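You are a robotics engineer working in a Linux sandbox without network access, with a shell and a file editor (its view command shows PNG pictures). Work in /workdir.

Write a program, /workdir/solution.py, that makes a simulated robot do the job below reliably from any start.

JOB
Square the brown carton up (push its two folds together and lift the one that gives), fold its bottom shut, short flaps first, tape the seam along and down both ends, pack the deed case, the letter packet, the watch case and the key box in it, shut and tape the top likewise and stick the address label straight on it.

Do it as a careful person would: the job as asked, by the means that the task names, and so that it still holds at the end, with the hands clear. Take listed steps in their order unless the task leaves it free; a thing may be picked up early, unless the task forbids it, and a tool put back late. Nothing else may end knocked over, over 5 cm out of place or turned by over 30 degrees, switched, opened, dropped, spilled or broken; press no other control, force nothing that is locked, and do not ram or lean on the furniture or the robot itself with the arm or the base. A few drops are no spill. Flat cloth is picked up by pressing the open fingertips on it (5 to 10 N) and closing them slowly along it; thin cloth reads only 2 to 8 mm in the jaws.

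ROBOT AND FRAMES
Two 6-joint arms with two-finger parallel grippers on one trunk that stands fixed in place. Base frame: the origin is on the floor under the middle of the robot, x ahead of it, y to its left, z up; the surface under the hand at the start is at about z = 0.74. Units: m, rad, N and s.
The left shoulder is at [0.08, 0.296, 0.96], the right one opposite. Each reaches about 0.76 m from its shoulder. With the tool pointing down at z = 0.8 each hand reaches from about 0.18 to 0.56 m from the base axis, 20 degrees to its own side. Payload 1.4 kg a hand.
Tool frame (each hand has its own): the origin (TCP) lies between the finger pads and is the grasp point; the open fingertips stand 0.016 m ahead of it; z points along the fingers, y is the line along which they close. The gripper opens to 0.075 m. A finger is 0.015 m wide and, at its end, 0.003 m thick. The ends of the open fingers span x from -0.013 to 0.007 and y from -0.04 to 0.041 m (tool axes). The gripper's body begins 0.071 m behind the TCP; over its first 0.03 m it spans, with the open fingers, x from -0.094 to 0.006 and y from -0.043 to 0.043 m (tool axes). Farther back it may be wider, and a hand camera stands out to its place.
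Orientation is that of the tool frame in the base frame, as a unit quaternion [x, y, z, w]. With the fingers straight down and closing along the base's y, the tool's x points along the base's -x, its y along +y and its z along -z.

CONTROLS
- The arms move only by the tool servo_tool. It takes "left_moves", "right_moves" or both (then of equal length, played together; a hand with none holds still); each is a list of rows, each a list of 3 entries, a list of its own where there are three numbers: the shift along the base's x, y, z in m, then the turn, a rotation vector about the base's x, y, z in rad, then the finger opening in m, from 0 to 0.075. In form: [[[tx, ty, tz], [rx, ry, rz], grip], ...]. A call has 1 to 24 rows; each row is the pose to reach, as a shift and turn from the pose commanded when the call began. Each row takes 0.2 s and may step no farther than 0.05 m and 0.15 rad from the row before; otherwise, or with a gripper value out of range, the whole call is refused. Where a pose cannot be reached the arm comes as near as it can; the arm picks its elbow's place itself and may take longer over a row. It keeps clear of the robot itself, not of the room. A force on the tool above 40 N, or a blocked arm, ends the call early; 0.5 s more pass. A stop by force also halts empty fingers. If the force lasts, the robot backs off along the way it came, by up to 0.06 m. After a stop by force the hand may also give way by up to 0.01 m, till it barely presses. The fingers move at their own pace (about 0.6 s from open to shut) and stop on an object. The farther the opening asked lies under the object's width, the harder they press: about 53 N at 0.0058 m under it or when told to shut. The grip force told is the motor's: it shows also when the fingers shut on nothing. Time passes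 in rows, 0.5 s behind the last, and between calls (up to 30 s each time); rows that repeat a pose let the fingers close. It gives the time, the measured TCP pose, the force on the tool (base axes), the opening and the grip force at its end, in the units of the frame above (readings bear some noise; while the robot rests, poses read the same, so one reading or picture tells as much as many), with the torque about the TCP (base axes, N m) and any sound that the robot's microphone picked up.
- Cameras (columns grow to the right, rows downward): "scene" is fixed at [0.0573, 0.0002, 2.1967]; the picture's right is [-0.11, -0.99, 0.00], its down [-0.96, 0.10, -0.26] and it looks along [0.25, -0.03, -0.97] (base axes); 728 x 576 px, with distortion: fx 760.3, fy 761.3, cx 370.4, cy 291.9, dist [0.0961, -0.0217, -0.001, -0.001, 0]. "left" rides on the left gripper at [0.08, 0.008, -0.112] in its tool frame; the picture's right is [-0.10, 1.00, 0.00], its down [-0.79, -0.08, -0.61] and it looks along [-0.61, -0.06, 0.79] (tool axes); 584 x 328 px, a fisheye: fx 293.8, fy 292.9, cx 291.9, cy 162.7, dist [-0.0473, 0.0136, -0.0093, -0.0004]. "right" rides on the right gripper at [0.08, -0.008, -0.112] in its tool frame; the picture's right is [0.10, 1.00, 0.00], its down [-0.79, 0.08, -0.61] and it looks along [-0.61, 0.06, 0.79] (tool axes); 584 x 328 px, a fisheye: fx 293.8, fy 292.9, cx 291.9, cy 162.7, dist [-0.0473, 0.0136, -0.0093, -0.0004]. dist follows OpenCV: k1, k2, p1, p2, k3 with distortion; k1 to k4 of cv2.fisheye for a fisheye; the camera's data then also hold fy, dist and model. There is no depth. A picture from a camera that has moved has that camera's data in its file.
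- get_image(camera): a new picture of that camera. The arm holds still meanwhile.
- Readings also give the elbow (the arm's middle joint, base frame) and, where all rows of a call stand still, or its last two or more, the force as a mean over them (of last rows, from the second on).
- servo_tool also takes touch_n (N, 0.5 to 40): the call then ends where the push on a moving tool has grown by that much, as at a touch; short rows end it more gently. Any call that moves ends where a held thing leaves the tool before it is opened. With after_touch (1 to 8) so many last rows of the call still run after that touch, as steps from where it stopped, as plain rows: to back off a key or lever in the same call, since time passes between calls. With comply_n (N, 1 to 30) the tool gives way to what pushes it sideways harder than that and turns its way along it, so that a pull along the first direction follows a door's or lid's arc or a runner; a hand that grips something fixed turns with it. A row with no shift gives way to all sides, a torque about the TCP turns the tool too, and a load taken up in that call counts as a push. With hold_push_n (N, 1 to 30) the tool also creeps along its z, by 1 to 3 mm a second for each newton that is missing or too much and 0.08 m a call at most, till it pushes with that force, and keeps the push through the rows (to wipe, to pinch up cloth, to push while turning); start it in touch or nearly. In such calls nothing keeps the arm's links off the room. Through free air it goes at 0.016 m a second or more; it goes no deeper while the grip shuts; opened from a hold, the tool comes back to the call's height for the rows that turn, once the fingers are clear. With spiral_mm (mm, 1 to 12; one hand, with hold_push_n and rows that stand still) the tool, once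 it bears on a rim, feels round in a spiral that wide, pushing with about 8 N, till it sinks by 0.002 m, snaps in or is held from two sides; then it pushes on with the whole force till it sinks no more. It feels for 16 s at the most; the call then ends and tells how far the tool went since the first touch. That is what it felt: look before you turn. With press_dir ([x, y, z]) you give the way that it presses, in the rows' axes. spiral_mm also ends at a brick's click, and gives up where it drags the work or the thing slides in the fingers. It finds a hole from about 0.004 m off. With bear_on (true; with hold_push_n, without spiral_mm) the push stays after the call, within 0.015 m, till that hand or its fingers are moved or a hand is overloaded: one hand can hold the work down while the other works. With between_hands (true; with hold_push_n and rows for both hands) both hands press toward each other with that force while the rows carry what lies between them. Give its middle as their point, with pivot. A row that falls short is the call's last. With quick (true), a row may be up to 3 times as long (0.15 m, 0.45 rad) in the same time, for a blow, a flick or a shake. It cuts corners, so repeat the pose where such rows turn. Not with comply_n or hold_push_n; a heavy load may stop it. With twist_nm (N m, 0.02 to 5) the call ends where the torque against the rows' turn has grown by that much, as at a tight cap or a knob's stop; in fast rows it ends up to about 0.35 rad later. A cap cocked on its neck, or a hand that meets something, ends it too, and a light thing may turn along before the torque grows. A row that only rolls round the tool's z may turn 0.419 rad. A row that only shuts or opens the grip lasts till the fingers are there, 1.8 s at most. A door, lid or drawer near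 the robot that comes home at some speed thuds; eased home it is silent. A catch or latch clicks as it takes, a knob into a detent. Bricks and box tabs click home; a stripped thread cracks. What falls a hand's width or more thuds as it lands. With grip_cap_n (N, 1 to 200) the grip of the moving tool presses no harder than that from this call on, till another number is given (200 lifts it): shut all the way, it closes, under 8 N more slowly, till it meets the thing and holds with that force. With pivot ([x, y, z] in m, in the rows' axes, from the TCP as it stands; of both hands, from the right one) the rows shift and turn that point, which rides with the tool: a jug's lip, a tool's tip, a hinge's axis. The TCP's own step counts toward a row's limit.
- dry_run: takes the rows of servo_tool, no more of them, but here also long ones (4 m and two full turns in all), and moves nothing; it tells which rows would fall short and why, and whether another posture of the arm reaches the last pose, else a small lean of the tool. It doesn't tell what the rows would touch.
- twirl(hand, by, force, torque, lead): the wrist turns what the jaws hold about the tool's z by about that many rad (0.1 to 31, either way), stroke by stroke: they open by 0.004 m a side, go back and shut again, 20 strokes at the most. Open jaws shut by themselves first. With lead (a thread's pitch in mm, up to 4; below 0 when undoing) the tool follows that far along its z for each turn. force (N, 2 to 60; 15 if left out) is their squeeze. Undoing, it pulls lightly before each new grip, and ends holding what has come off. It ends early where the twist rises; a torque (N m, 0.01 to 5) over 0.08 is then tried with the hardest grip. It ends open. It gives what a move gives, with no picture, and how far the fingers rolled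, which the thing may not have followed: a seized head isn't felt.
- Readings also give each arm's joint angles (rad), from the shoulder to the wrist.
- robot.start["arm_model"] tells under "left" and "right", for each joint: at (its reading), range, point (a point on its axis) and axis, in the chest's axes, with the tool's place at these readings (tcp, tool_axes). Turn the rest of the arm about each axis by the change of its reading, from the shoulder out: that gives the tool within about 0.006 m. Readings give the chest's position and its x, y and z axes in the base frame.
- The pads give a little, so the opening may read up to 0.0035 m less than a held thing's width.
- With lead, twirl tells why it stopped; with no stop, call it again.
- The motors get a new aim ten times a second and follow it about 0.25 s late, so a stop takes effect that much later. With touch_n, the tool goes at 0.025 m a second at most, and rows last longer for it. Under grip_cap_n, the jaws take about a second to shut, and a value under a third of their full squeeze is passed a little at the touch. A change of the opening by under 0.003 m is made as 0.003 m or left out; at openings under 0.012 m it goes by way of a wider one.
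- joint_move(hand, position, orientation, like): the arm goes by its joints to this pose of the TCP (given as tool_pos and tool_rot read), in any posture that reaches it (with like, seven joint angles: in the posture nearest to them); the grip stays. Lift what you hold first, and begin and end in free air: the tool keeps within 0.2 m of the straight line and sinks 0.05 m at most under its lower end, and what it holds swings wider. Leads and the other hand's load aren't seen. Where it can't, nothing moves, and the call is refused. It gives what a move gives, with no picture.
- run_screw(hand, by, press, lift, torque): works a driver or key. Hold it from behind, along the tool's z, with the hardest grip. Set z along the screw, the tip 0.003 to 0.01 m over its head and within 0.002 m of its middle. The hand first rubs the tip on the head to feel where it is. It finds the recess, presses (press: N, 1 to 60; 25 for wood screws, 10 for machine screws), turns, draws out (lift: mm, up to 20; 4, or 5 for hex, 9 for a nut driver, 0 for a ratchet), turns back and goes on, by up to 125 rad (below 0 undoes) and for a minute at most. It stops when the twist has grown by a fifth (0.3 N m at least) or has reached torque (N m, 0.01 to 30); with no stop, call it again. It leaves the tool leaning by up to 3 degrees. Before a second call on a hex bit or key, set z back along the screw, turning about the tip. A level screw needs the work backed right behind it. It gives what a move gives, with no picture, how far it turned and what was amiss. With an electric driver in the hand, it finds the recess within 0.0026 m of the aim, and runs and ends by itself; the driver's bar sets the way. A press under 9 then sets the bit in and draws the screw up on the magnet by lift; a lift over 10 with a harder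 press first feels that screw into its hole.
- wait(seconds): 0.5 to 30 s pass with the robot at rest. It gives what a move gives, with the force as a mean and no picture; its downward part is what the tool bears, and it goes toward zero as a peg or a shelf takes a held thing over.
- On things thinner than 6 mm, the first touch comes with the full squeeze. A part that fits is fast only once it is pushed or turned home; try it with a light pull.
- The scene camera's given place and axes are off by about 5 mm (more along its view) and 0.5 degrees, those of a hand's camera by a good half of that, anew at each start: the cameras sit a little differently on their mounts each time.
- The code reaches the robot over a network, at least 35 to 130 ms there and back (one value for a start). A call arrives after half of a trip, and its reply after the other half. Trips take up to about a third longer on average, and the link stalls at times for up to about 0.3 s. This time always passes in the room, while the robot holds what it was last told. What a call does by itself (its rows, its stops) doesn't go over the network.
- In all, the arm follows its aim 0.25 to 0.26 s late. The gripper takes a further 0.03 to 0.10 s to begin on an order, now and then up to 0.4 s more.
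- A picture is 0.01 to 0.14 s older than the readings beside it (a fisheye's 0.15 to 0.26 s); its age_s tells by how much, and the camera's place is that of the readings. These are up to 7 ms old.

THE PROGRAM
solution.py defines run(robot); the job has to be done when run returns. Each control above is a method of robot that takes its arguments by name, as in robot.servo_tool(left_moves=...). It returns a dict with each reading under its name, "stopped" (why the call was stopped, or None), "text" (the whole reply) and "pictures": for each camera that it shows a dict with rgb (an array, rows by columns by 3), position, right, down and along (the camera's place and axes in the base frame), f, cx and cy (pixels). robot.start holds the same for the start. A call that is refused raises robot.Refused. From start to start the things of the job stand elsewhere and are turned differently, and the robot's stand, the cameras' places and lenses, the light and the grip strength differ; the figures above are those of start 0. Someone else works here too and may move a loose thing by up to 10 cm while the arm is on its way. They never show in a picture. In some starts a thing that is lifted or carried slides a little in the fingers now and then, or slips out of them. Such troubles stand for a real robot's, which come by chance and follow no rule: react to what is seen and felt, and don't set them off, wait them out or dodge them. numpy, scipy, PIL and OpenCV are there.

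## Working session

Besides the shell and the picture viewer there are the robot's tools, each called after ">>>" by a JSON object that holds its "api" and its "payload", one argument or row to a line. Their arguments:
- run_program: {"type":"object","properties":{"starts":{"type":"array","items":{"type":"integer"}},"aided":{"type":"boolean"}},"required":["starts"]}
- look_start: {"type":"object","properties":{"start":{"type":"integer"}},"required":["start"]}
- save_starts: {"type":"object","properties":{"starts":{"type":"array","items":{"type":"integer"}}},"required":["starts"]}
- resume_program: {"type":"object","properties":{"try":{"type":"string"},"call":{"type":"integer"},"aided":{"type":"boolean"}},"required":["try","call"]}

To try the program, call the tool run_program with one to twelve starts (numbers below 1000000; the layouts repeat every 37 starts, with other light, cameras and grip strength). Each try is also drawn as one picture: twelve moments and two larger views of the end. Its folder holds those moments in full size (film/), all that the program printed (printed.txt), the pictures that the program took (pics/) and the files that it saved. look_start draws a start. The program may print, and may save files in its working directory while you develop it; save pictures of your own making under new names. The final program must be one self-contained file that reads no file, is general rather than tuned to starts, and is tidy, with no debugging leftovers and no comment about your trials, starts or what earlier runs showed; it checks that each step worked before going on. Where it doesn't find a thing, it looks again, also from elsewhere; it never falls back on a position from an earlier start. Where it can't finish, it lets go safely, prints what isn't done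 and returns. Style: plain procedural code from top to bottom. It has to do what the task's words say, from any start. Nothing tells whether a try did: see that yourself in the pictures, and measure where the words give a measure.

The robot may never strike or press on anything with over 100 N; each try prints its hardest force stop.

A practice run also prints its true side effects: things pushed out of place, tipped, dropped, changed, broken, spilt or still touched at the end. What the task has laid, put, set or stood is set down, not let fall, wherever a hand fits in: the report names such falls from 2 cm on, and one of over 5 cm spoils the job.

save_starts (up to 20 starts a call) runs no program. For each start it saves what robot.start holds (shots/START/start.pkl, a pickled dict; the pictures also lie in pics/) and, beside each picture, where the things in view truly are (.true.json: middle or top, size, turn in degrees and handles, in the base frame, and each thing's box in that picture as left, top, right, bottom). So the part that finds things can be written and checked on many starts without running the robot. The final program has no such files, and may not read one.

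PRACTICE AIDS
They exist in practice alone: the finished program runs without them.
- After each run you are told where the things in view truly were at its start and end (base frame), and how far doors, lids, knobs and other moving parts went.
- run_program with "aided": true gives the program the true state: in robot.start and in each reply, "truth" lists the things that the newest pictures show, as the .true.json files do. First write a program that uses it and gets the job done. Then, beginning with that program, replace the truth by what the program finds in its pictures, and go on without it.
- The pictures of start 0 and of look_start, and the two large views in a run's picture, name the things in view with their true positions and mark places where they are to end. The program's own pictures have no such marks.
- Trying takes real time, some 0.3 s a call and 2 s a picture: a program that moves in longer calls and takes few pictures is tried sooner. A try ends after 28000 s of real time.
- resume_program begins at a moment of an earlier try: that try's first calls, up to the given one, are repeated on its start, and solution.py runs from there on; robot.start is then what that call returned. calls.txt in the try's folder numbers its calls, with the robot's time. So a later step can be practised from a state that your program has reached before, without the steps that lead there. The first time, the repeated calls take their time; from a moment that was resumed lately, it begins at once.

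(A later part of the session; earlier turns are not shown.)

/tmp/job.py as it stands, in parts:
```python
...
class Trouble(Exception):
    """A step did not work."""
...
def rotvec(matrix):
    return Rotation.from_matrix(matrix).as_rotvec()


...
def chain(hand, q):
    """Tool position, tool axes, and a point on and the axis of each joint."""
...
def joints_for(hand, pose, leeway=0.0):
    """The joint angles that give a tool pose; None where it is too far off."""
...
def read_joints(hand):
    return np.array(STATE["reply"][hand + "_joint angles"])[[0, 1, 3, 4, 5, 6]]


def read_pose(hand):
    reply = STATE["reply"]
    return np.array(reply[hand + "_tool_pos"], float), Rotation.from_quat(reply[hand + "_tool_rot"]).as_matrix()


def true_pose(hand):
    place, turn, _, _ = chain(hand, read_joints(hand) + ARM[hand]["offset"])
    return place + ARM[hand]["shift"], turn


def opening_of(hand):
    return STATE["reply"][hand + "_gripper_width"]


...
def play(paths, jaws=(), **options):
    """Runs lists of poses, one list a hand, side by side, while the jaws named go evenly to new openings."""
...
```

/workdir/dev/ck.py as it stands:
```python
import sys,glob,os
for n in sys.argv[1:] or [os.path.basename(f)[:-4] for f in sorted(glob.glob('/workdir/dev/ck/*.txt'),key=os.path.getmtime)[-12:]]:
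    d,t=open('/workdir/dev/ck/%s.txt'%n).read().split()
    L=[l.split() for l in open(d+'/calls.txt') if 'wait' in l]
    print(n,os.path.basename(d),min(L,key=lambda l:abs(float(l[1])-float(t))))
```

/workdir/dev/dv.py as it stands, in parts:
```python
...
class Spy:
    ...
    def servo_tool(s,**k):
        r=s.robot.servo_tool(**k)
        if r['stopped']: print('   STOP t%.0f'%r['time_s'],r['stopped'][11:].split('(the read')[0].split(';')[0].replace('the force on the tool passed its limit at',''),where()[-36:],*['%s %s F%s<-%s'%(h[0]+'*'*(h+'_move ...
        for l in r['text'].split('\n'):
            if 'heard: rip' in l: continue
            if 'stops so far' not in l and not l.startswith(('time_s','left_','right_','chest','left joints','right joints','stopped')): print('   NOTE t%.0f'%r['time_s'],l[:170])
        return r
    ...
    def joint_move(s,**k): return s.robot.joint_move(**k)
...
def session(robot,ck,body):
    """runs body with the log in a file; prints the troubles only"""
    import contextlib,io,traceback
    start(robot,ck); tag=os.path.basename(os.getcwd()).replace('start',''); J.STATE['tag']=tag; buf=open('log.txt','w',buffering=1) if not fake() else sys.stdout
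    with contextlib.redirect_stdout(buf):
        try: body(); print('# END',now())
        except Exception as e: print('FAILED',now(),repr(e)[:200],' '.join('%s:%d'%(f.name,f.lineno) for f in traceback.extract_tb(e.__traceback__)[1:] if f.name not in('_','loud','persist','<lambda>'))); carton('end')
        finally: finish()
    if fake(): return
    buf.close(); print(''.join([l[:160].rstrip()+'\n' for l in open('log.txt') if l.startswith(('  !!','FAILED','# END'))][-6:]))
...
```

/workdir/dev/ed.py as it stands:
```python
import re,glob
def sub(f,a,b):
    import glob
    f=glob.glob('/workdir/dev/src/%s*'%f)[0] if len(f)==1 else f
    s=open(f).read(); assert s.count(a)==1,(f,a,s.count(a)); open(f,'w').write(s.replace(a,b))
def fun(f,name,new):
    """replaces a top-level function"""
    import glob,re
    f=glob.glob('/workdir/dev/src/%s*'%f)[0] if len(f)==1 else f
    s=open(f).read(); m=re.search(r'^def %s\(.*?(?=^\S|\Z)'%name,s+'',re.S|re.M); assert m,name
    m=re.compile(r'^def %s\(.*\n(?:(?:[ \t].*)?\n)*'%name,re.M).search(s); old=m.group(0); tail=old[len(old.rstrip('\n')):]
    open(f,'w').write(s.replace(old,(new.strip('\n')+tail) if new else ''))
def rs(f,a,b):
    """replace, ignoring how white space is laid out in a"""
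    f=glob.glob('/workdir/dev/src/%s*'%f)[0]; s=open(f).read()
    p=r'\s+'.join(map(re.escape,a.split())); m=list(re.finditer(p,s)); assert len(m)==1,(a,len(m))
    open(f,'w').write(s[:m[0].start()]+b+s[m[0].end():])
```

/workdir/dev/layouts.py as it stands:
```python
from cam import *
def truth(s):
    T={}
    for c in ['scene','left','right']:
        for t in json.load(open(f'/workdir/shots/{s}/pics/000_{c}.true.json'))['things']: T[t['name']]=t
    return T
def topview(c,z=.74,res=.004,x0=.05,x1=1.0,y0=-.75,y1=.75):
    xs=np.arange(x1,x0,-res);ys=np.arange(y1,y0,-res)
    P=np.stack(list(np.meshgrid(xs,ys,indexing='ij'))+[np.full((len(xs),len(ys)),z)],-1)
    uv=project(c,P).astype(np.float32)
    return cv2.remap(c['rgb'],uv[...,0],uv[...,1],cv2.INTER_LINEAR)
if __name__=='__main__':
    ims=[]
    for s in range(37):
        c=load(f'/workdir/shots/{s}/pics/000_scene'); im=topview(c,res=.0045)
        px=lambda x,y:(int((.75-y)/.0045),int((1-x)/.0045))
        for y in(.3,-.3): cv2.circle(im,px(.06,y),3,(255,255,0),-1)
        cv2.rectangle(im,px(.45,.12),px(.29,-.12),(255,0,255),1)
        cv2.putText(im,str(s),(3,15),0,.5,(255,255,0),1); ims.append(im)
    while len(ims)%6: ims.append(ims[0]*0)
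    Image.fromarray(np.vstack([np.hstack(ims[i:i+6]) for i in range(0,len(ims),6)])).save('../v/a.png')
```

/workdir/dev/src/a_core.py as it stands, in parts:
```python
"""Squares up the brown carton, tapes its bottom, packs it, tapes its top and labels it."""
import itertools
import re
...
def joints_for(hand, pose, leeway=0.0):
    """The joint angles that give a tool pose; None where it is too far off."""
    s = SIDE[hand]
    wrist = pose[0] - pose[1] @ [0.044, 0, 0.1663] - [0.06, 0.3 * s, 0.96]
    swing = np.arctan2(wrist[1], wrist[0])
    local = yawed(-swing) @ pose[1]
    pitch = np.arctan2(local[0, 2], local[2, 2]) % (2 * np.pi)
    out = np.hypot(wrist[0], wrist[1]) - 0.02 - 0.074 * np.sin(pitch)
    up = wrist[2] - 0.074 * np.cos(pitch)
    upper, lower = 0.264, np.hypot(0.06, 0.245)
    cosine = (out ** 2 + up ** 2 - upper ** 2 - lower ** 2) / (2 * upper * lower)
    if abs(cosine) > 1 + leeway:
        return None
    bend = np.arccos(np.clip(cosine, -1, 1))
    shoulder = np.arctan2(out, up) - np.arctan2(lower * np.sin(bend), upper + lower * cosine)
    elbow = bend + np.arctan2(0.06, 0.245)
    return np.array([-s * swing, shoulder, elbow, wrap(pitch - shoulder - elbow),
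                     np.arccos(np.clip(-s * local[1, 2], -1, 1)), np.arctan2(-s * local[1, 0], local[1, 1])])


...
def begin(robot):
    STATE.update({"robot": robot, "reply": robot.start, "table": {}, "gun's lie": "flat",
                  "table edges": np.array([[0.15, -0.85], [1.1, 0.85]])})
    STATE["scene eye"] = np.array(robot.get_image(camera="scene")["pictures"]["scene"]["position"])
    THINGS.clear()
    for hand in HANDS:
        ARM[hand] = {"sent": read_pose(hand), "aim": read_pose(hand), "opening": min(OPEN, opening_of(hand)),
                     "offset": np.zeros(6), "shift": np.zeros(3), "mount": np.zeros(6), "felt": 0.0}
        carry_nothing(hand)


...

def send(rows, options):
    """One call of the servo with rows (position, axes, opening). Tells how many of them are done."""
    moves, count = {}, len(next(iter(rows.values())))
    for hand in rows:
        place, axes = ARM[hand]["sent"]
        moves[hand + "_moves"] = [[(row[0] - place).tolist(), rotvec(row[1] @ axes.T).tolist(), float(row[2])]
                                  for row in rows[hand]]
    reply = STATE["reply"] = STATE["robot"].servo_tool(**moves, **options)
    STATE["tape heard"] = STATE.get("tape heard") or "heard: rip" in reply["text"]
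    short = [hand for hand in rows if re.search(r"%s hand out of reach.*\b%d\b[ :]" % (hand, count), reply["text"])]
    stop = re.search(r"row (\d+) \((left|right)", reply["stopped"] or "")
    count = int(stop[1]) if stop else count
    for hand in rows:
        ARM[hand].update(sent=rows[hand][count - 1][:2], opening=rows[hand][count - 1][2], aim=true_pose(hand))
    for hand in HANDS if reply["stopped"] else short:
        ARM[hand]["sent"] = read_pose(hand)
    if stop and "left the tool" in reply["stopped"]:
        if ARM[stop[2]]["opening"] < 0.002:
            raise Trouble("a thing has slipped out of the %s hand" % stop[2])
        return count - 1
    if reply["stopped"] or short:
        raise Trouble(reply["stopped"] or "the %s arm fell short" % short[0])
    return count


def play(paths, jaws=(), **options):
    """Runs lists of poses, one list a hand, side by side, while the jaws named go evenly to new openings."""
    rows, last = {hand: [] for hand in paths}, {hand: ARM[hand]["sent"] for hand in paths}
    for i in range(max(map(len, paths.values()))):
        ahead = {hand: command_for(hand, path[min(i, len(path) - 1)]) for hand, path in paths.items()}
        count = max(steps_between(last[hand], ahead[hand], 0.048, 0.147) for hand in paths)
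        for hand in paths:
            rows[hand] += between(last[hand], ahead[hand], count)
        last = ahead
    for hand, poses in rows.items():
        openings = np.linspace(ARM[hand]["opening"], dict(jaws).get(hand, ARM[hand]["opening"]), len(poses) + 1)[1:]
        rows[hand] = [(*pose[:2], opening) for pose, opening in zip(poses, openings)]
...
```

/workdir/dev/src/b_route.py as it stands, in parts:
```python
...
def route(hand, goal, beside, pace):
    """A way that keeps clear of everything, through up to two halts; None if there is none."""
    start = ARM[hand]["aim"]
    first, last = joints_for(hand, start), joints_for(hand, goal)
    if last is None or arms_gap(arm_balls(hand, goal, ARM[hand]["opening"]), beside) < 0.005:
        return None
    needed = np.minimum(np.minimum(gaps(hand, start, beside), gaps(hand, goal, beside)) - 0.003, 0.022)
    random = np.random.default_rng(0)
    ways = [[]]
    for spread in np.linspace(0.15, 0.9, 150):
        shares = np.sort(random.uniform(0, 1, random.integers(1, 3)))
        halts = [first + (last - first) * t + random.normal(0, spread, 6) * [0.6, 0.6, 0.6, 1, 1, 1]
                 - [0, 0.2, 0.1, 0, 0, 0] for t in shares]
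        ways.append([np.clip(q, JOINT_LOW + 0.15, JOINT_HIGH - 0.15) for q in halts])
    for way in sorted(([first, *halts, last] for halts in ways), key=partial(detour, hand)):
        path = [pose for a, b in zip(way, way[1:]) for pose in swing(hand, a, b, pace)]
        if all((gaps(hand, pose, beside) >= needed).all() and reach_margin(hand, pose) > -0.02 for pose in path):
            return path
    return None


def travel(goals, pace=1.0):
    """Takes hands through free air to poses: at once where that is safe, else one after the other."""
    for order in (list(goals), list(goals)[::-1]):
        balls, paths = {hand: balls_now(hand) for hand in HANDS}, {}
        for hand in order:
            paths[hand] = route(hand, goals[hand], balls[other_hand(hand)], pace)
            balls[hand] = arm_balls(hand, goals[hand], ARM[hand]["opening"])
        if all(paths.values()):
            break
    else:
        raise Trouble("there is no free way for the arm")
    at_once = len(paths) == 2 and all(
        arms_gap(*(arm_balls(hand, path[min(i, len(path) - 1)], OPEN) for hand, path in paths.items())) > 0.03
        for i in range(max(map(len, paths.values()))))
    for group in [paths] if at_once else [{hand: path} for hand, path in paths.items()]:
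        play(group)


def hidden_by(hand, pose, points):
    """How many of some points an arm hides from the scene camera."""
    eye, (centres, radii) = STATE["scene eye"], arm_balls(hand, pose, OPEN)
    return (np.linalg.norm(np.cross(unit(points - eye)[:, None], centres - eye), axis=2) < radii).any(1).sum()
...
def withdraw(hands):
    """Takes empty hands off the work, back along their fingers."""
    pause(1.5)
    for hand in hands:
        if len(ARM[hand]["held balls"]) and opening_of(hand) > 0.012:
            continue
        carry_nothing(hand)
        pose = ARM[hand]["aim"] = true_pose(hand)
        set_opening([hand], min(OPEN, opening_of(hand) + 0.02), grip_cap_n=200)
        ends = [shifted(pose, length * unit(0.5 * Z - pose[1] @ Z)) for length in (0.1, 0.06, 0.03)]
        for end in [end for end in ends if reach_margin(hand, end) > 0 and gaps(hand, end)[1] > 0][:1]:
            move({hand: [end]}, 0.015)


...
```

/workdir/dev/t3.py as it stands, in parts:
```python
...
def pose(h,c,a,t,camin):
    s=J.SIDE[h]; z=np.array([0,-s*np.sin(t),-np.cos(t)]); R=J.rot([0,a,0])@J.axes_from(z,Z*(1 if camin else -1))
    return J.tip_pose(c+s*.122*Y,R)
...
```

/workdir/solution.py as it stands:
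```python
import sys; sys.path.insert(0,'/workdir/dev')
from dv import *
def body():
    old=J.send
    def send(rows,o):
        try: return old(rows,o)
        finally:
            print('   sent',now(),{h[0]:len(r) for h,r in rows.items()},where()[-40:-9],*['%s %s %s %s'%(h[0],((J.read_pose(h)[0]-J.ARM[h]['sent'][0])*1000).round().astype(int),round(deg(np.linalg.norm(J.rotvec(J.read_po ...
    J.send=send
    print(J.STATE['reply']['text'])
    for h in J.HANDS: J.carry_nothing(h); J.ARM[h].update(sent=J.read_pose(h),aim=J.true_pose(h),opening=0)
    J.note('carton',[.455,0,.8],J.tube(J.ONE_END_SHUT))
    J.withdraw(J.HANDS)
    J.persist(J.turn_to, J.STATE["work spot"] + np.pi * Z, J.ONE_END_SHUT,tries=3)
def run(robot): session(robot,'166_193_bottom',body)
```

```bash
cd /workdir; cat > /tmp/e.py <<'E'
import sys; sys.path.insert(0,'/workdir/dev')
from ed import *
sub('a','''    """The joint angles that give a tool pose; None where it is too far off."""''',
'''    """The joint angles that give a tool pose; None where it is too far off. With leeway they come as near
    as they can while the elbow stays well bent, since a straight one may snap over."""''')
sub('a','''    bend = np.arccos(np.clip(cosine, -1, 1))
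    shoulder = np.arctan2(out, up) - np.arctan2(lower * np.sin(bend), upper + lower * cosine)''',
'''    bend = np.arccos(np.clip(cosine, -1, 0.975 if leeway else 1))
    shoulder = np.arctan2(out, up) - np.arctan2(lower * np.sin(bend), upper + lower * np.cos(bend))''')
fun('a','send','''
def send(rows, options):
    """One call of the servo with rows (position, axes, opening). Tells how many of them are done."""
    moves, count = {}, len(next(iter(rows.values())))
    for hand in rows:
        place, axes = ARM[hand]["sent"]
        moves[hand + "_moves"] = [[(row[0] - place).tolist(), rotvec(row[1] @ axes.T).tolist(), float(row[2])]
                                  for row in rows[hand]]
    reply = STATE["reply"] = STATE["robot"].servo_tool(**moves, **options)
    STATE["tape heard"] = STATE.get("tape heard") or "heard: rip" in reply["text"]
    short = re.search(r"(?P<hand>left|right) hand out of reach\\D*(?P<row>\\d+)", reply["text"])
    stop = re.search(r"row (?P<row>\\d+) \\((?P<hand>left|right)", reply["stopped"] or "")
    count = int((stop or short)["row"]) if stop or short else count
    for hand in rows:
        ARM[hand].update(sent=rows[hand][count - 1][:2], opening=rows[hand][count - 1][2], aim=true_pose(hand))
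        ARM[hand]["in step"] &= not short
    for hand in HANDS if reply["stopped"] else []:
        ARM[hand].update({"sent": read_pose(hand), "in step": False})
    if stop and "left the tool" in reply["stopped"]:
        if ARM[stop["hand"]]["opening"] < 0.002:
            raise Trouble("a thing has slipped out of the %s hand" % stop["hand"])
        return count - 1
    if reply["stopped"] or short:
        raise Trouble(reply["stopped"] or "the %s arm fell short" % short["hand"])
    return count


def send_joints(hand, pose):
    """Commands a pose outright. The servo's rows count from the last command, which a stop leaves in doubt."""
    reply = STATE["reply"] = STATE["robot"].joint_move(
        hand=hand, position=pose[0].tolist(), orientation=Rotation.from_matrix(pose[1]).as_quat().tolist(),
        like=np.insert(joints_for(hand, pose, 1), 2, 0).tolist())
    ARM[hand].update({"sent": read_pose(hand) if reply["stopped"] else pose, "in step": not reply["stopped"]})
    if reply["stopped"]:
        raise Trouble(reply["stopped"])
''')
sub('a','''"mount": np.zeros(6), "felt": 0.0}''','''"mount": np.zeros(6), "felt": 0.0, "in step": True}''')
sub('b','first, last = joints_for(hand, start), joints_for(hand, goal)','first, last = joints_for(hand, start, 1), joints_for(hand, goal)')
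sub('b','''        play(group)
''','''        play(group)
    for hand in goals:
        if not ARM[hand]["in step"] or np.linalg.norm(true_pose(hand)[0] - goals[hand][0]) > 0.01:
            with contextlib.suppress(STATE["robot"].Refused):
                send_joints(hand, ARM[hand]["sent"])
''')
sub('a','import itertools','import contextlib\nimport itertools')
sub('b','''    for hand in hands:
        if len(ARM[hand]["held balls"]) and opening_of(hand) > 0.012:
''','''    for hand in hands:
        q = read_joints(hand)
        if q[2] < 0.3:
            send_joints(hand, chain(hand, q + (0.65 - q[2]) * np.array([0, -0.7, 1, -0.3, 0, 0]))[:2])
            ARM[hand]["aim"] = true_pose(hand)
        if len(ARM[hand]["held balls"]) and opening_of(hand) > 0.012:
''')
sub('b','"""Takes empty hands off the work, back along their fingers."""','"""Bends elbows that have gone straight, and takes empty hands off the work, back along their fingers."""')
E
python3 /tmp/e.py; cat runs/162_start195/pics/353_left.json; echo; ls runs/162_start195/pics | head -8 | tr '\n' ' '; grep -n 'class Fake' -A22 dev/*.py | cut -c1-220 | head -40; python3 dev/ck.py 166_193_bottom; python3 dev/ck.py 163_189_look_round
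```

```text
{"position": [0.3509, 0.2375, 0.949], "right": [-0.967, -0.2397, 0.0866], "down": [-0.0868, 0.6296, 0.772], "along": [-0.2396, 0.739, -0.6298], "f": 293.8, "cx": 291.9, "cy": 162.7, "fy": 292.9, "dist": [-0.0473, 0.0136, -0.0093, -0.0004], "model": "fisheye", "age_s": 0.252}
000_left.json 000_left.png 000_right.json 000_right.png 000_scene.json 000_scene.png 001_scene.json 001_scene.png dev/fake.py:6:class Fake:
dev/fake.py-7-    class Refused(Exception): pass
dev/fake.py-8-    fake=True
dev/fake.py-9-    def __init__(s,n,start=None):
dev/fake.py-10-        s.start=start or pickle.load(open(f'/workdir/shots/{n}/start.pkl','rb')); s.T=list(truth(n).values()); s.start['truth']=s.T
dev/fake.py-11-        s.r=dict(s.start); s.cmd={h:(np.array(s.r[h+'_tool_pos']),Rot.from_quat(s.r[h+'_tool_rot']).as_matrix()) for h in('left','right')}
dev/fake.py-12-    def out(s):
dev/fake.py-13-        r=dict(s.r); r['stopped']=None; r['text']='time_s heard: rip'
dev/fake.py-14-        for h,(p,R) in s.cmd.items():
dev/fake.py-15-            r[h+'_tool_pos']=p; r[h+'_tool_rot']=Rot.from_matrix(R).as_quat(); q=ik(h,p,R)
dev/fake.py-16-            if q is not None: r[h+'_joint angles']=np.insert(q,2,0)
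dev/fake.py-17-            r[h+'_mean force']=[0,0,0]
dev/fake.py-18-        return r
dev/fake.py-19-    def servo_tool(s,left_moves=None,right_moves=None,**kw):
dev/fake.py-20-        for h,m in (('left',left_moves),('right',right_moves)):
dev/fake.py-21-            if m:
dev/fake.py-22-                a=np.array([[0,0,0]]+[r[0] for r in m]); assert np.linalg.norm(np.diff(a,axis=0),axis=1).max()<=(.15 if kw.get('quick') else .05)
dev/fake.py-23-                s.cmd[h]=(s.cmd[h][0]+m[-1][0],rv(m[-1][1])@s.cmd[h][1]); s.r[h+'_gripper_width']=m[-1][2]
dev/fake.py-24-        s.r['time_s']+=.2*len(left_moves or right_moves)+.6
dev/fake.py-25-        return s.out()
dev/fake.py-26-    def wait(s,seconds): s.r['time_s']+=seconds; return s.out()
dev/fake.py-27-    def get_image(s,camera): return {'pictures':s.start['pictures'],'truth':s.T}
dev/fake.py-28-if __name__=='__main__':
166_193_bottom 166_start193 ['173', '282.4', 's', 'wait']
163_189_look_round 163_start189 ['54', '74.0', 's', 'wait']
```

```bash
cd /workdir && wc -l dev/src/*.py && cat dev/src/a_core.py
```

```text
   316 dev/src/a_core.py
   151 dev/src/b_route.py
   213 dev/src/c_see.py
   428 dev/src/d_things.py
   212 dev/src/e_carton.py
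   182 dev/src/f_flaps.py
   361 dev/src/g_tape.py
   274 dev/src/h_goods.py
   112 dev/src/i_label.py
   125 dev/src/j_run.py
  2374 total
"""Squares up the brown carton, tapes its bottom, packs it, tapes its top and labels it."""
import contextlib
import itertools
import re
from functools import partial

import cv2
import numpy as np
from scipy.spatial.transform import Rotation
from scipy.stats import siegelslopes

HANDS = ("left", "right")
SIDE = {"left": 1, "right": -1}
X, Y, Z = np.eye(3)
DOWN = np.diag([-1.0, 1.0, -1.0])
TABLE = 0.74
OPEN = 0.075
TIP = np.array([-0.003, 0.0, 0.016])

JOINT_LOW = np.array([-2.583, -1.536, 0.35, -1.536, 0.035, -2.059])
JOINT_HIGH = np.array([3.019, 2.059, 3.054, 1.536, 3.107, 2.059])
STIFFNESS = np.array([290.0, 290.0, 290.0, 12.0, 13.5, 10.0])
MOUNTING_PLATE = (np.array([0.05, 0.0, 0.861]), np.eye(3), np.array([0.121, 0.425, 0.031]))

STATE = {}
ARM = {}
THINGS = {}


class Trouble(Exception):
    """A step did not work."""


# ---------------------------------------------------------------- geometry

def unit(v):
    v = np.asarray(v, float)
    return v / np.linalg.norm(v, axis=-1, keepdims=True)


def rot(vector):
    return cv2.Rodrigues(np.asarray(vector, float))[0]


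def rotvec(matrix):
    return Rotation.from_matrix(matrix).as_rotvec()


def yawed(angle):
    return rot([0, 0, angle])


def wrap(angle, period=2 * np.pi):
    return (angle + period / 2) % period - period / 2


def axes_from(z, x):
    """Axes with this z, and with x as near to the given one as may be."""
    z = unit(z)
    x = unit(x - z * np.dot(x, z))
    return np.column_stack([x, np.cross(z, x), z])


def apart(one, other):
    """How much two spots (x, y, turn) differ, in metres."""
    return np.linalg.norm((one - other) * [1, 1, 0.15])


def box_corners(half):
    return np.array([[i, j, k] for i in (-1, 1) for j in (-1, 1) for k in (-1, 1)]) * half


def box_gap(centres, radii, box):
    """How far some balls stay from a box (middle, axes, half sizes)."""
    out = np.abs((centres - box[0]) @ box[1]) - box[2]
    return (np.linalg.norm(np.maximum(out, 0), axis=1) + np.minimum(out.max(1), 0) - radii).min()


# ---------------------------------------------------------------- the arms' build

def chain(hand, q):
    """Tool position, tool axes, and a point on and the axis of each joint."""
    s = SIDE[hand]
    axes = np.array([[0, 0, -s], Y, Y, Y, [-s, 0, 0], Y], float)
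    links = np.array([[0.06, 0.3 * s, 0.92], [0.02, 0, 0.04], [0, 0, 0.264], [-0.06, 0, 0.245], [0, 0, 0.074],
                      [0, 0, 0]])
    place, turn, points = np.zeros(3), np.eye(3), np.zeros((6, 3))
    for i in range(6):
        place = points[i] = place + turn @ links[i]
        turn = turn @ rot(axes[i] * q[i])
        axes[i] = turn @ axes[i]
    return place + turn @ [0.044, -0.1663 * s, 0], turn @ [[1, 0, 0], [0, 0, -s], [0, s, 0]], points, axes


def joints_for(hand, pose, leeway=0.0):
    """The joint angles that give a tool pose; None where it is too far off. With leeway they come as near
    as they can while the elbow stays well bent, since a straight one may snap over."""
    s = SIDE[hand]
    wrist = pose[0] - pose[1] @ [0.044, 0, 0.1663] - [0.06, 0.3 * s, 0.96]
    swing = np.arctan2(wrist[1], wrist[0])
    local = yawed(-swing) @ pose[1]
    pitch = np.arctan2(local[0, 2], local[2, 2]) % (2 * np.pi)
    out = np.hypot(wrist[0], wrist[1]) - 0.02 - 0.074 * np.sin(pitch)
    up = wrist[2] - 0.074 * np.cos(pitch)
    upper, lower = 0.264, np.hypot(0.06, 0.245)
    cosine = (out ** 2 + up ** 2 - upper ** 2 - lower ** 2) / (2 * upper * lower)
    if abs(cosine) > 1 + leeway:
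        return None
    bend = np.arccos(np.clip(cosine, -1, 0.975 if leeway else 1))
    shoulder = np.arctan2(out, up) - np.arctan2(lower * np.sin(bend), upper + lower * np.cos(bend))
    elbow = bend + np.arctan2(0.06, 0.245)
    return np.array([-s * swing, shoulder, elbow, wrap(pitch - shoulder - elbow),
                     np.arccos(np.clip(-s * local[1, 2], -1, 1)), np.arctan2(-s * local[1, 0], local[1, 1])])


def reach_margin(hand, pose):
    """How many radians the joints stay from their ends."""
    q = joints_for(hand, pose)
    return -1.0 if q is None else min((q - JOINT_LOW).min(), (JOINT_HIGH - q).min())


def heading_of(hand, point):
    """The direction from an arm's foot to a point."""
    return np.arctan2(point[1] - 0.3 * SIDE[hand], point[0] - 0.06)


def hand_balls(opening):
    """Balls (x, y, z, radius) round fingers, gripper and camera; the first six are the fingers' ends."""
    half = opening / 2
    finger = [(-0.003, half + 0.002, 0.009, 0.007), (-0.008, half + 0.004, -0.008, 0.012),
              (-0.018, half + 0.006, -0.028, 0.018), (-0.012, half + 0.01, -0.055, 0.018),
              (-0.044, half + 0.01, -0.052, 0.02), (-0.076, half + 0.01, -0.058, 0.018),
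              (-0.012, 0.025, -0.086, 0.022), (-0.044, 0.025, -0.086, 0.022), (-0.076, 0.025, -0.086, 0.022)]
    balls = [(x, s * y, z, r) for x, y, z, r in finger for s in (-1, 1)]
    balls += [(-0.044, 0, z, 0.034) for z in (-0.115, -0.14, -0.166)]
    return np.array(balls + [(0.04, 0, -0.115, 0.018), (0.085, 0, -0.122, 0.03)])


def arm_balls(hand, pose, opening):
    """Centres and radii of balls round the hand, what it holds, the wrist and the arm."""
    balls = np.vstack([hand_balls(opening), ARM[hand]["held balls"]])
    centres, radii = pose[0] + balls[:, :3] @ pose[1].T, balls[:, 3]
    q = joints_for(hand, pose)
    if q is None:
        return centres, radii
    _, _, points, axes = chain(hand, q)
    motor = points[4] + np.outer([0.03, 0.068], axes[4] * SIDE[hand])
    links = [np.linspace(points[1], points[2], 5)[1:4], np.linspace(points[2], points[3], 6)]
    return np.vstack([centres, motor, *links]), np.r_[radii, 0.04, 0.04, [0.045] * 3, 0.05, [0.04] * 4, 0.045]


def arms_gap(one, other):
    return (np.linalg.norm(one[0][:, None] - other[0], axis=2) - one[1][:, None] - other[1]).min()


def joint_torques(hand, q, loads):
    """What outer forces (point in the tool's frame, force) do at the joints."""
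    place, turn, points, axes = chain(hand, q)
    return sum(((axes * np.cross(place + turn @ at - points, force)).sum(1) for at, force in loads), np.zeros(6))


# ---------------------------------------------------------------- moving
# A pose is (position, axes) or (position, axes, push): where the tool truly is to be, and with
# what force it is to bear on the work there. The soft joints are commanded beyond it to match.

def read_joints(hand):
    return np.array(STATE["reply"][hand + "_joint angles"])[[0, 1, 3, 4, 5, 6]]


def read_pose(hand):
    reply = STATE["reply"]
    return np.array(reply[hand + "_tool_pos"], float), Rotation.from_quat(reply[hand + "_tool_rot"]).as_matrix()


def true_pose(hand):
    place, turn, _, _ = chain(hand, read_joints(hand) + ARM[hand]["offset"])
    return place + ARM[hand]["shift"], turn


def opening_of(hand):
    return STATE["reply"][hand + "_gripper_width"]


def begin(robot):
    STATE.update({"robot": robot, "reply": robot.start, "table": {}, "gun's lie": "flat",
                  "table edges": np.array([[0.15, -0.85], [1.1, 0.85]])})
    STATE["scene eye"] = np.array(robot.get_image(camera="scene")["pictures"]["scene"]["position"])
    THINGS.clear()
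    for hand in HANDS:
        ARM[hand] = {"sent": read_pose(hand), "aim": read_pose(hand), "opening": min(OPEN, opening_of(hand)),
                     "offset": np.zeros(6), "shift": np.zeros(3), "mount": np.zeros(6), "felt": 0.0, "in step": True}
        carry_nothing(hand)


def carry_nothing(hand):
    ARM[hand].update({"good": None, "weight": [], "point": TIP, "held balls": np.zeros((0, 4))})


def command_for(hand, pose):
    arm = ARM[hand]
    q = joints_for(hand, (pose[0] - arm["shift"], pose[1]), 0.15)
    if q is None:
        raise Trouble("a place is out of the %s arm's reach" % hand)
    loads = arm["weight"] + [(arm["point"], -np.asarray(push, float)) for push in pose[2:]]
    q = q - arm["offset"] - joint_torques(hand, q, loads) / STIFFNESS
    return chain(hand, np.clip(q, JOINT_LOW + 0.01, JOINT_HIGH - 0.01))[:2]


def between(a, b, count):
    """Poses in even steps from a (left out) to b."""
    turn = rotvec(b[1] @ a[1].T)
    pushes = [np.asarray(pose[2], float) if len(pose) > 2 else np.zeros(3) for pose in (a, b)]
    return [(a[0] + (b[0] - a[0]) * t, rot(turn * t) @ a[1], pushes[0] + (pushes[1] - pushes[0]) * t)
            for t in np.arange(1, count + 1) / count]


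def steps_between(a, b, step, turn):
    return max(1, int(np.ceil(max(np.linalg.norm(b[0] - a[0]) / step, np.linalg.norm(rotvec(b[1] @ a[1].T)) / turn))))


def send(rows, options):
    """One call of the servo with rows (position, axes, opening). Tells how many of them are done."""
    moves, count = {}, len(next(iter(rows.values())))
    for hand in rows:
        place, axes = ARM[hand]["sent"]
        moves[hand + "_moves"] = [[(row[0] - place).tolist(), rotvec(row[1] @ axes.T).tolist(), float(row[2])]
                                  for row in rows[hand]]
    reply = STATE["reply"] = STATE["robot"].servo_tool(**moves, **options)
    STATE["tape heard"] = STATE.get("tape heard") or "heard: rip" in reply["text"]
    short = re.search(r"(?P<hand>left|right) hand out of reach\D*(?P<row>\d+)", reply["text"])
    stop = re.search(r"row (?P<row>\d+) \((?P<hand>left|right)", reply["stopped"] or "")
    count = int((stop or short)["row"]) if stop or short else count
    for hand in rows:
        ARM[hand].update(sent=rows[hand][count - 1][:2], opening=rows[hand][count - 1][2], aim=true_pose(hand))
        ARM[hand]["in step"] &= not short
    for hand in HANDS if reply["stopped"] else []:
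        ARM[hand].update({"sent": read_pose(hand), "in step": False})
    if stop and "left the tool" in reply["stopped"]:
        if ARM[stop["hand"]]["opening"] < 0.002:
            raise Trouble("a thing has slipped out of the %s hand" % stop["hand"])
        return count - 1
    if reply["stopped"] or short:
        raise Trouble(reply["stopped"] or "the %s arm fell short" % short["hand"])
    return count


def send_joints(hand, pose):
    """Commands a pose outright. The servo's rows count from the last command, which a stop leaves in doubt."""
    reply = STATE["reply"] = STATE["robot"].joint_move(
        hand=hand, position=pose[0].tolist(), orientation=Rotation.from_matrix(pose[1]).as_quat().tolist(),
        like=np.insert(joints_for(hand, pose, 1), 2, 0).tolist())
    ARM[hand].update({"sent": read_pose(hand) if reply["stopped"] else pose, "in step": not reply["stopped"]})
    if reply["stopped"]:
        raise Trouble(reply["stopped"])


def play(paths, jaws=(), **options):
    """Runs lists of poses, one list a hand, side by side, while the jaws named go evenly to new openings."""
    rows, last = {hand: [] for hand in paths}, {hand: ARM[hand]["sent"] for hand in paths}
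    for i in range(max(map(len, paths.values()))):
        ahead = {hand: command_for(hand, path[min(i, len(path) - 1)]) for hand, path in paths.items()}
        count = max(steps_between(last[hand], ahead[hand], 0.048, 0.147) for hand in paths)
        for hand in paths:
            rows[hand] += between(last[hand], ahead[hand], count)
        last = ahead
    for hand, poses in rows.items():
        openings = np.linspace(ARM[hand]["opening"], dict(jaws).get(hand, ARM[hand]["opening"]), len(poses) + 1)[1:]
        rows[hand] = [(*pose[:2], opening) for pose, opening in zip(poses, openings)]
    while any(rows.values()):
        lead = max(steps_between(ARM[hand]["sent"], rest[0], 0.0481, 0.1471) for hand, rest in rows.items())
        rows = {hand: [(*pose[:2], rest[0][2]) for pose in between(ARM[hand]["sent"], rest[0][:2], lead)] + rest[1:]
                for hand, rest in rows.items()}
        total = max(map(len, rows.values()))
        done = send({hand: rest[:int(np.ceil(total / np.ceil(total / 24)))] for hand, rest in rows.items()}, options)
        rows = {hand: rest[done:] for hand, rest in rows.items()}
    for hand, path in paths.items():
        ARM[hand]["aim"] = path[-1]


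def lines(ways, step, turn):
    paths, last = {hand: [] for hand in ways}, {hand: ARM[hand]["aim"] for hand in ways}
    for i in range(max(map(len, ways.values()))):
        ahead = {hand: way[min(i, len(way) - 1)] for hand, way in ways.items()}
        count = max(steps_between(last[hand], ahead[hand], step, turn) for hand in ways)
        for hand in ways:
            paths[hand] += between(last[hand], ahead[hand], count)
        last = ahead
    return paths


def move(ways, step=0.03, turn=0.12, **options):
    """Goes in straight lines through the given poses, the hands in step."""
    play(lines(ways, step, turn), **options)


def together(poses):
    return {hand: [both[hand] for both in poses] for hand in poses[0]}


def shifted(pose, by, push=(0, 0, 0)):
    return pose[0] + by, pose[1], np.asarray(push, float)


def tip_pose(point, axes, push=(0, 0, 0)):
    """The tool pose that has the fingertips at a point."""
    return point - axes @ TIP, axes, np.asarray(push, float)


def set_opening(hands, opening, **options):
    for hand in hands:
        ARM[hand]["opening"] = opening
    play({hand: [ARM[hand]["aim"]] for hand in hands}, **options)


def pause(seconds=0.5):
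    STATE["reply"] = STATE["robot"].wait(seconds=seconds)
```

```bash
cd /workdir && cat dev/src/b_route.py && cat dev/fake.py
```

```text
# ---------------------------------------------------------------- finding a free way

def other_hand(hand):
    return HANDS[1 - HANDS.index(hand)]


def gaps(hand, pose, beside=None, ignore=(), opening=None):
    """How far the arm stays from the table, the robot, the other arm (its balls) and each known thing."""
    centres, radii = balls = arm_balls(hand, pose, ARM[hand]["opening"] if opening is None else opening)
    found = [(centres[:, 2] - radii).min() - TABLE, box_gap(centres, radii, MOUNTING_PLATE) - 0.005]
    found += [box_gap(centres, radii, box) for name, thing in THINGS.items() if name not in ignore
              for box in thing["boxes"]]
    return np.array(found + ([arms_gap(balls, beside) - 0.01] if beside else []))


def room(hand, poses, opening, ignore=("carton",)):
    """How freely the arm takes some poses: the least of its gaps and of its joints' margins."""
    least = min(0.12 * reach_margin(hand, pose) for pose in poses)
    if least < 0.005:
        return least - 0.1
    for pose in poses:
        found = gaps(hand, pose, None, ignore, opening)
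        least = min(least, found[1:].min(), 3 * found[0] + 0.025)
    return least


def balls_now(hand):
    return arm_balls(hand, ARM[hand]["aim"], ARM[hand]["opening"])


def swing(hand, a, b, pace):
    """Poses along which the joints go evenly from one set of angles to another."""
    coarse = [chain(hand, q)[:2] for q in np.linspace(a, b, 7)]
    count = sum(steps_between(p, r, 0.004 * pace, 0.0135 * pace) for p, r in zip(coarse, coarse[1:]))
    return [chain(hand, q)[:2] for q in np.linspace(a, b, count // 10 + 2)[1:]]


def detour(hand, way):
    """How far the joints go through some sets of angles; more if a load goes high up or near the table's edge."""
    length, held = np.linalg.norm(np.diff(way, axis=0), axis=1).sum(), ARM[hand]["held balls"]
    for place, axes, _, _ in (chain(hand, q) for q in way if len(held)):
        load = place + axes @ held[:, :3].mean(0)
        length += 15 * max(0, 0.08 - within_table(load)) + 5 * max(0, load[2] - TABLE - 0.2)
    return length


def route(hand, goal, beside, pace):
    """A way that keeps clear of everything, through up to two halts; None if there is none."""
    start = ARM[hand]["aim"]
    first, last = joints_for(hand, start, 1), joints_for(hand, goal)
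    if last is None or arms_gap(arm_balls(hand, goal, ARM[hand]["opening"]), beside) < 0.005:
        return None
    needed = np.minimum(np.minimum(gaps(hand, start, beside), gaps(hand, goal, beside)) - 0.003, 0.022)
    random = np.random.default_rng(0)
    ways = [[]]
    for spread in np.linspace(0.15, 0.9, 150):
        shares = np.sort(random.uniform(0, 1, random.integers(1, 3)))
        halts = [first + (last - first) * t + random.normal(0, spread, 6) * [0.6, 0.6, 0.6, 1, 1, 1]
                 - [0, 0.2, 0.1, 0, 0, 0] for t in shares]
        ways.append([np.clip(q, JOINT_LOW + 0.15, JOINT_HIGH - 0.15) for q in halts])
    for way in sorted(([first, *halts, last] for halts in ways), key=partial(detour, hand)):
        path = [pose for a, b in zip(way, way[1:]) for pose in swing(hand, a, b, pace)]
        if all((gaps(hand, pose, beside) >= needed).all() and reach_margin(hand, pose) > -0.02 for pose in path):
            return path
    return None


def travel(goals, pace=1.0):
    """Takes hands through free air to poses: at once where that is safe, else one after the other."""
    for order in (list(goals), list(goals)[::-1]):
        balls, paths = {hand: balls_now(hand) for hand in HANDS}, {}
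        for hand in order:
            paths[hand] = route(hand, goals[hand], balls[other_hand(hand)], pace)
            balls[hand] = arm_balls(hand, goals[hand], ARM[hand]["opening"])
        if all(paths.values()):
            break
    else:
        raise Trouble("there is no free way for the arm")
    at_once = len(paths) == 2 and all(
        arms_gap(*(arm_balls(hand, path[min(i, len(path) - 1)], OPEN) for hand, path in paths.items())) > 0.03
        for i in range(max(map(len, paths.values()))))
    for group in [paths] if at_once else [{hand: path} for hand, path in paths.items()]:
        play(group)
    for hand in goals:
        if not ARM[hand]["in step"] or np.linalg.norm(true_pose(hand)[0] - goals[hand][0]) > 0.01:
            with contextlib.suppress(STATE["robot"].Refused):
                send_joints(hand, ARM[hand]["sent"])


def hidden_by(hand, pose, points):
    """How many of some points an arm hides from the scene camera."""
    eye, (centres, radii) = STATE["scene eye"], arm_balls(hand, pose, OPEN)
    return (np.linalg.norm(np.cross(unit(points - eye)[:, None], centres - eye), axis=2) < radii).any(1).sum()


def park_pose(hand):
    """The pose beside the robot in which an arm hides least of the table."""
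    points = np.array(list(itertools.product((0.25, 0.35, 0.45, 0.55), np.arange(-0.4, 0.41, 0.1), [TABLE])))
    return min((chain(hand, [-1.2, *bends, 1.57, 0])[:2] for bends in ((-0.25, 1.9, 1.2), (1.0, 0.9, 0.3))),
               key=lambda pose: hidden_by(hand, pose, points) // 3)


def park(hands=HANDS):
    travel({hand: park_pose(hand) for hand in hands})


def feel_table(poses):
    """Lowers hands to poses in which the fingertips should just touch the table, and on till they do.
    Notes for each how much higher than thought the table is."""
    heights, depth = {hand: np.inf for hand in poses}, -0.006
    while heights:
        if depth > 0.02:
            raise Trouble("the table is not to be felt")
        move({hand: [shifted(poses[hand], -depth * Z)] * 2 for hand in heights}, 0.008)
        for hand, before in list(heights.items()):
            place, axes = true_pose(hand)
            heights[hand] = (place + axes @ TIP - poses[hand][0] - poses[hand][1] @ TIP)[2]
            if before - heights[hand] < 0.001:
                ARM[hand]["felt"] += heights.pop(hand)
        depth += 0.004


def withdraw(hands):
    """Bends elbows that have gone straight, and takes empty hands off the work, back along their fingers."""
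    pause(1.5)
    for hand in hands:
        q = read_joints(hand)
        if q[2] < 0.3:
            send_joints(hand, chain(hand, q + (0.65 - q[2]) * np.array([0, -0.7, 1, -0.3, 0, 0]))[:2])
            ARM[hand]["aim"] = true_pose(hand)
        if len(ARM[hand]["held balls"]) and opening_of(hand) > 0.012:
            continue
        carry_nothing(hand)
        pose = ARM[hand]["aim"] = true_pose(hand)
        set_opening([hand], min(OPEN, opening_of(hand) + 0.02), grip_cap_n=200)
        ends = [shifted(pose, length * unit(0.5 * Z - pose[1] @ Z)) for length in (0.1, 0.06, 0.03)]
        for end in [end for end in ends if reach_margin(hand, end) > 0 and gaps(hand, end)[1] > 0][:1]:
            move({hand: [end]}, 0.015)


def persist(step, *arguments, free=HANDS, tries=4):
    """Runs a step, and after a trouble runs it again from its beginning."""
    for _ in range(tries - 1):
        try:
            return step(*arguments)
        except Trouble as trouble:
            print("At %.0f s: trying again, because %s." % (STATE["reply"]["time_s"], trouble))
            withdraw(free)
    return step(*arguments)
"""kinematic stand-in: python fake.py START [lx,ly,lz rx,ry,rz]"""
import sys,pickle,importlib.util
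sys.path.insert(0,'/workdir/dev')
from kin import *
from layouts import truth
class Fake:
    class Refused(Exception): pass
    fake=True
    def __init__(s,n,start=None):
        s.start=start or pickle.load(open(f'/workdir/shots/{n}/start.pkl','rb')); s.T=list(truth(n).values()); s.start['truth']=s.T
        s.r=dict(s.start); s.cmd={h:(np.array(s.r[h+'_tool_pos']),Rot.from_quat(s.r[h+'_tool_rot']).as_matrix()) for h in('left','right')}
    def out(s):
        r=dict(s.r); r['stopped']=None; r['text']='time_s heard: rip'
        for h,(p,R) in s.cmd.items():
            r[h+'_tool_pos']=p; r[h+'_tool_rot']=Rot.from_matrix(R).as_quat(); q=ik(h,p,R)
            if q is not None: r[h+'_joint angles']=np.insert(q,2,0)
            r[h+'_mean force']=[0,0,0]
        return r
    def servo_tool(s,left_moves=None,right_moves=None,**kw):
        for h,m in (('left',left_moves),('right',right_moves)):
            if m:
                a=np.array([[0,0,0]]+[r[0] for r in m]); assert np.linalg.norm(np.diff(a,axis=0),axis=1).max()<=(.15 if kw.get('quick') else .05)
                s.cmd[h]=(s.cmd[h][0]+m[-1][0],rv(m[-1][1])@s.cmd[h][1]); s.r[h+'_gripper_width']=m[-1][2]
        s.r['time_s']+=.2*len(left_moves or right_moves)+.6
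        return s.out()
    def wait(s,seconds): s.r['time_s']+=seconds; return s.out()
    def get_image(s,camera): return {'pictures':s.start['pictures'],'truth':s.T}
if __name__=='__main__':
    f=Fake(int(sys.argv[1]))
    D=np.array([[-1,0,0],[0,1,0],[0,0,-1.]])
    for h,a in zip(('left','right'),sys.argv[2:]):
        f.cmd[h]=(np.array(eval(a),float),D)
    f.start.update(f.out())
    sp=importlib.util.spec_from_file_location('s','/workdir/solution.py'); m=importlib.util.module_from_spec(sp); sp.loader.exec_module(m); m.run(f)
    print('time',f.r['time_s'])
```

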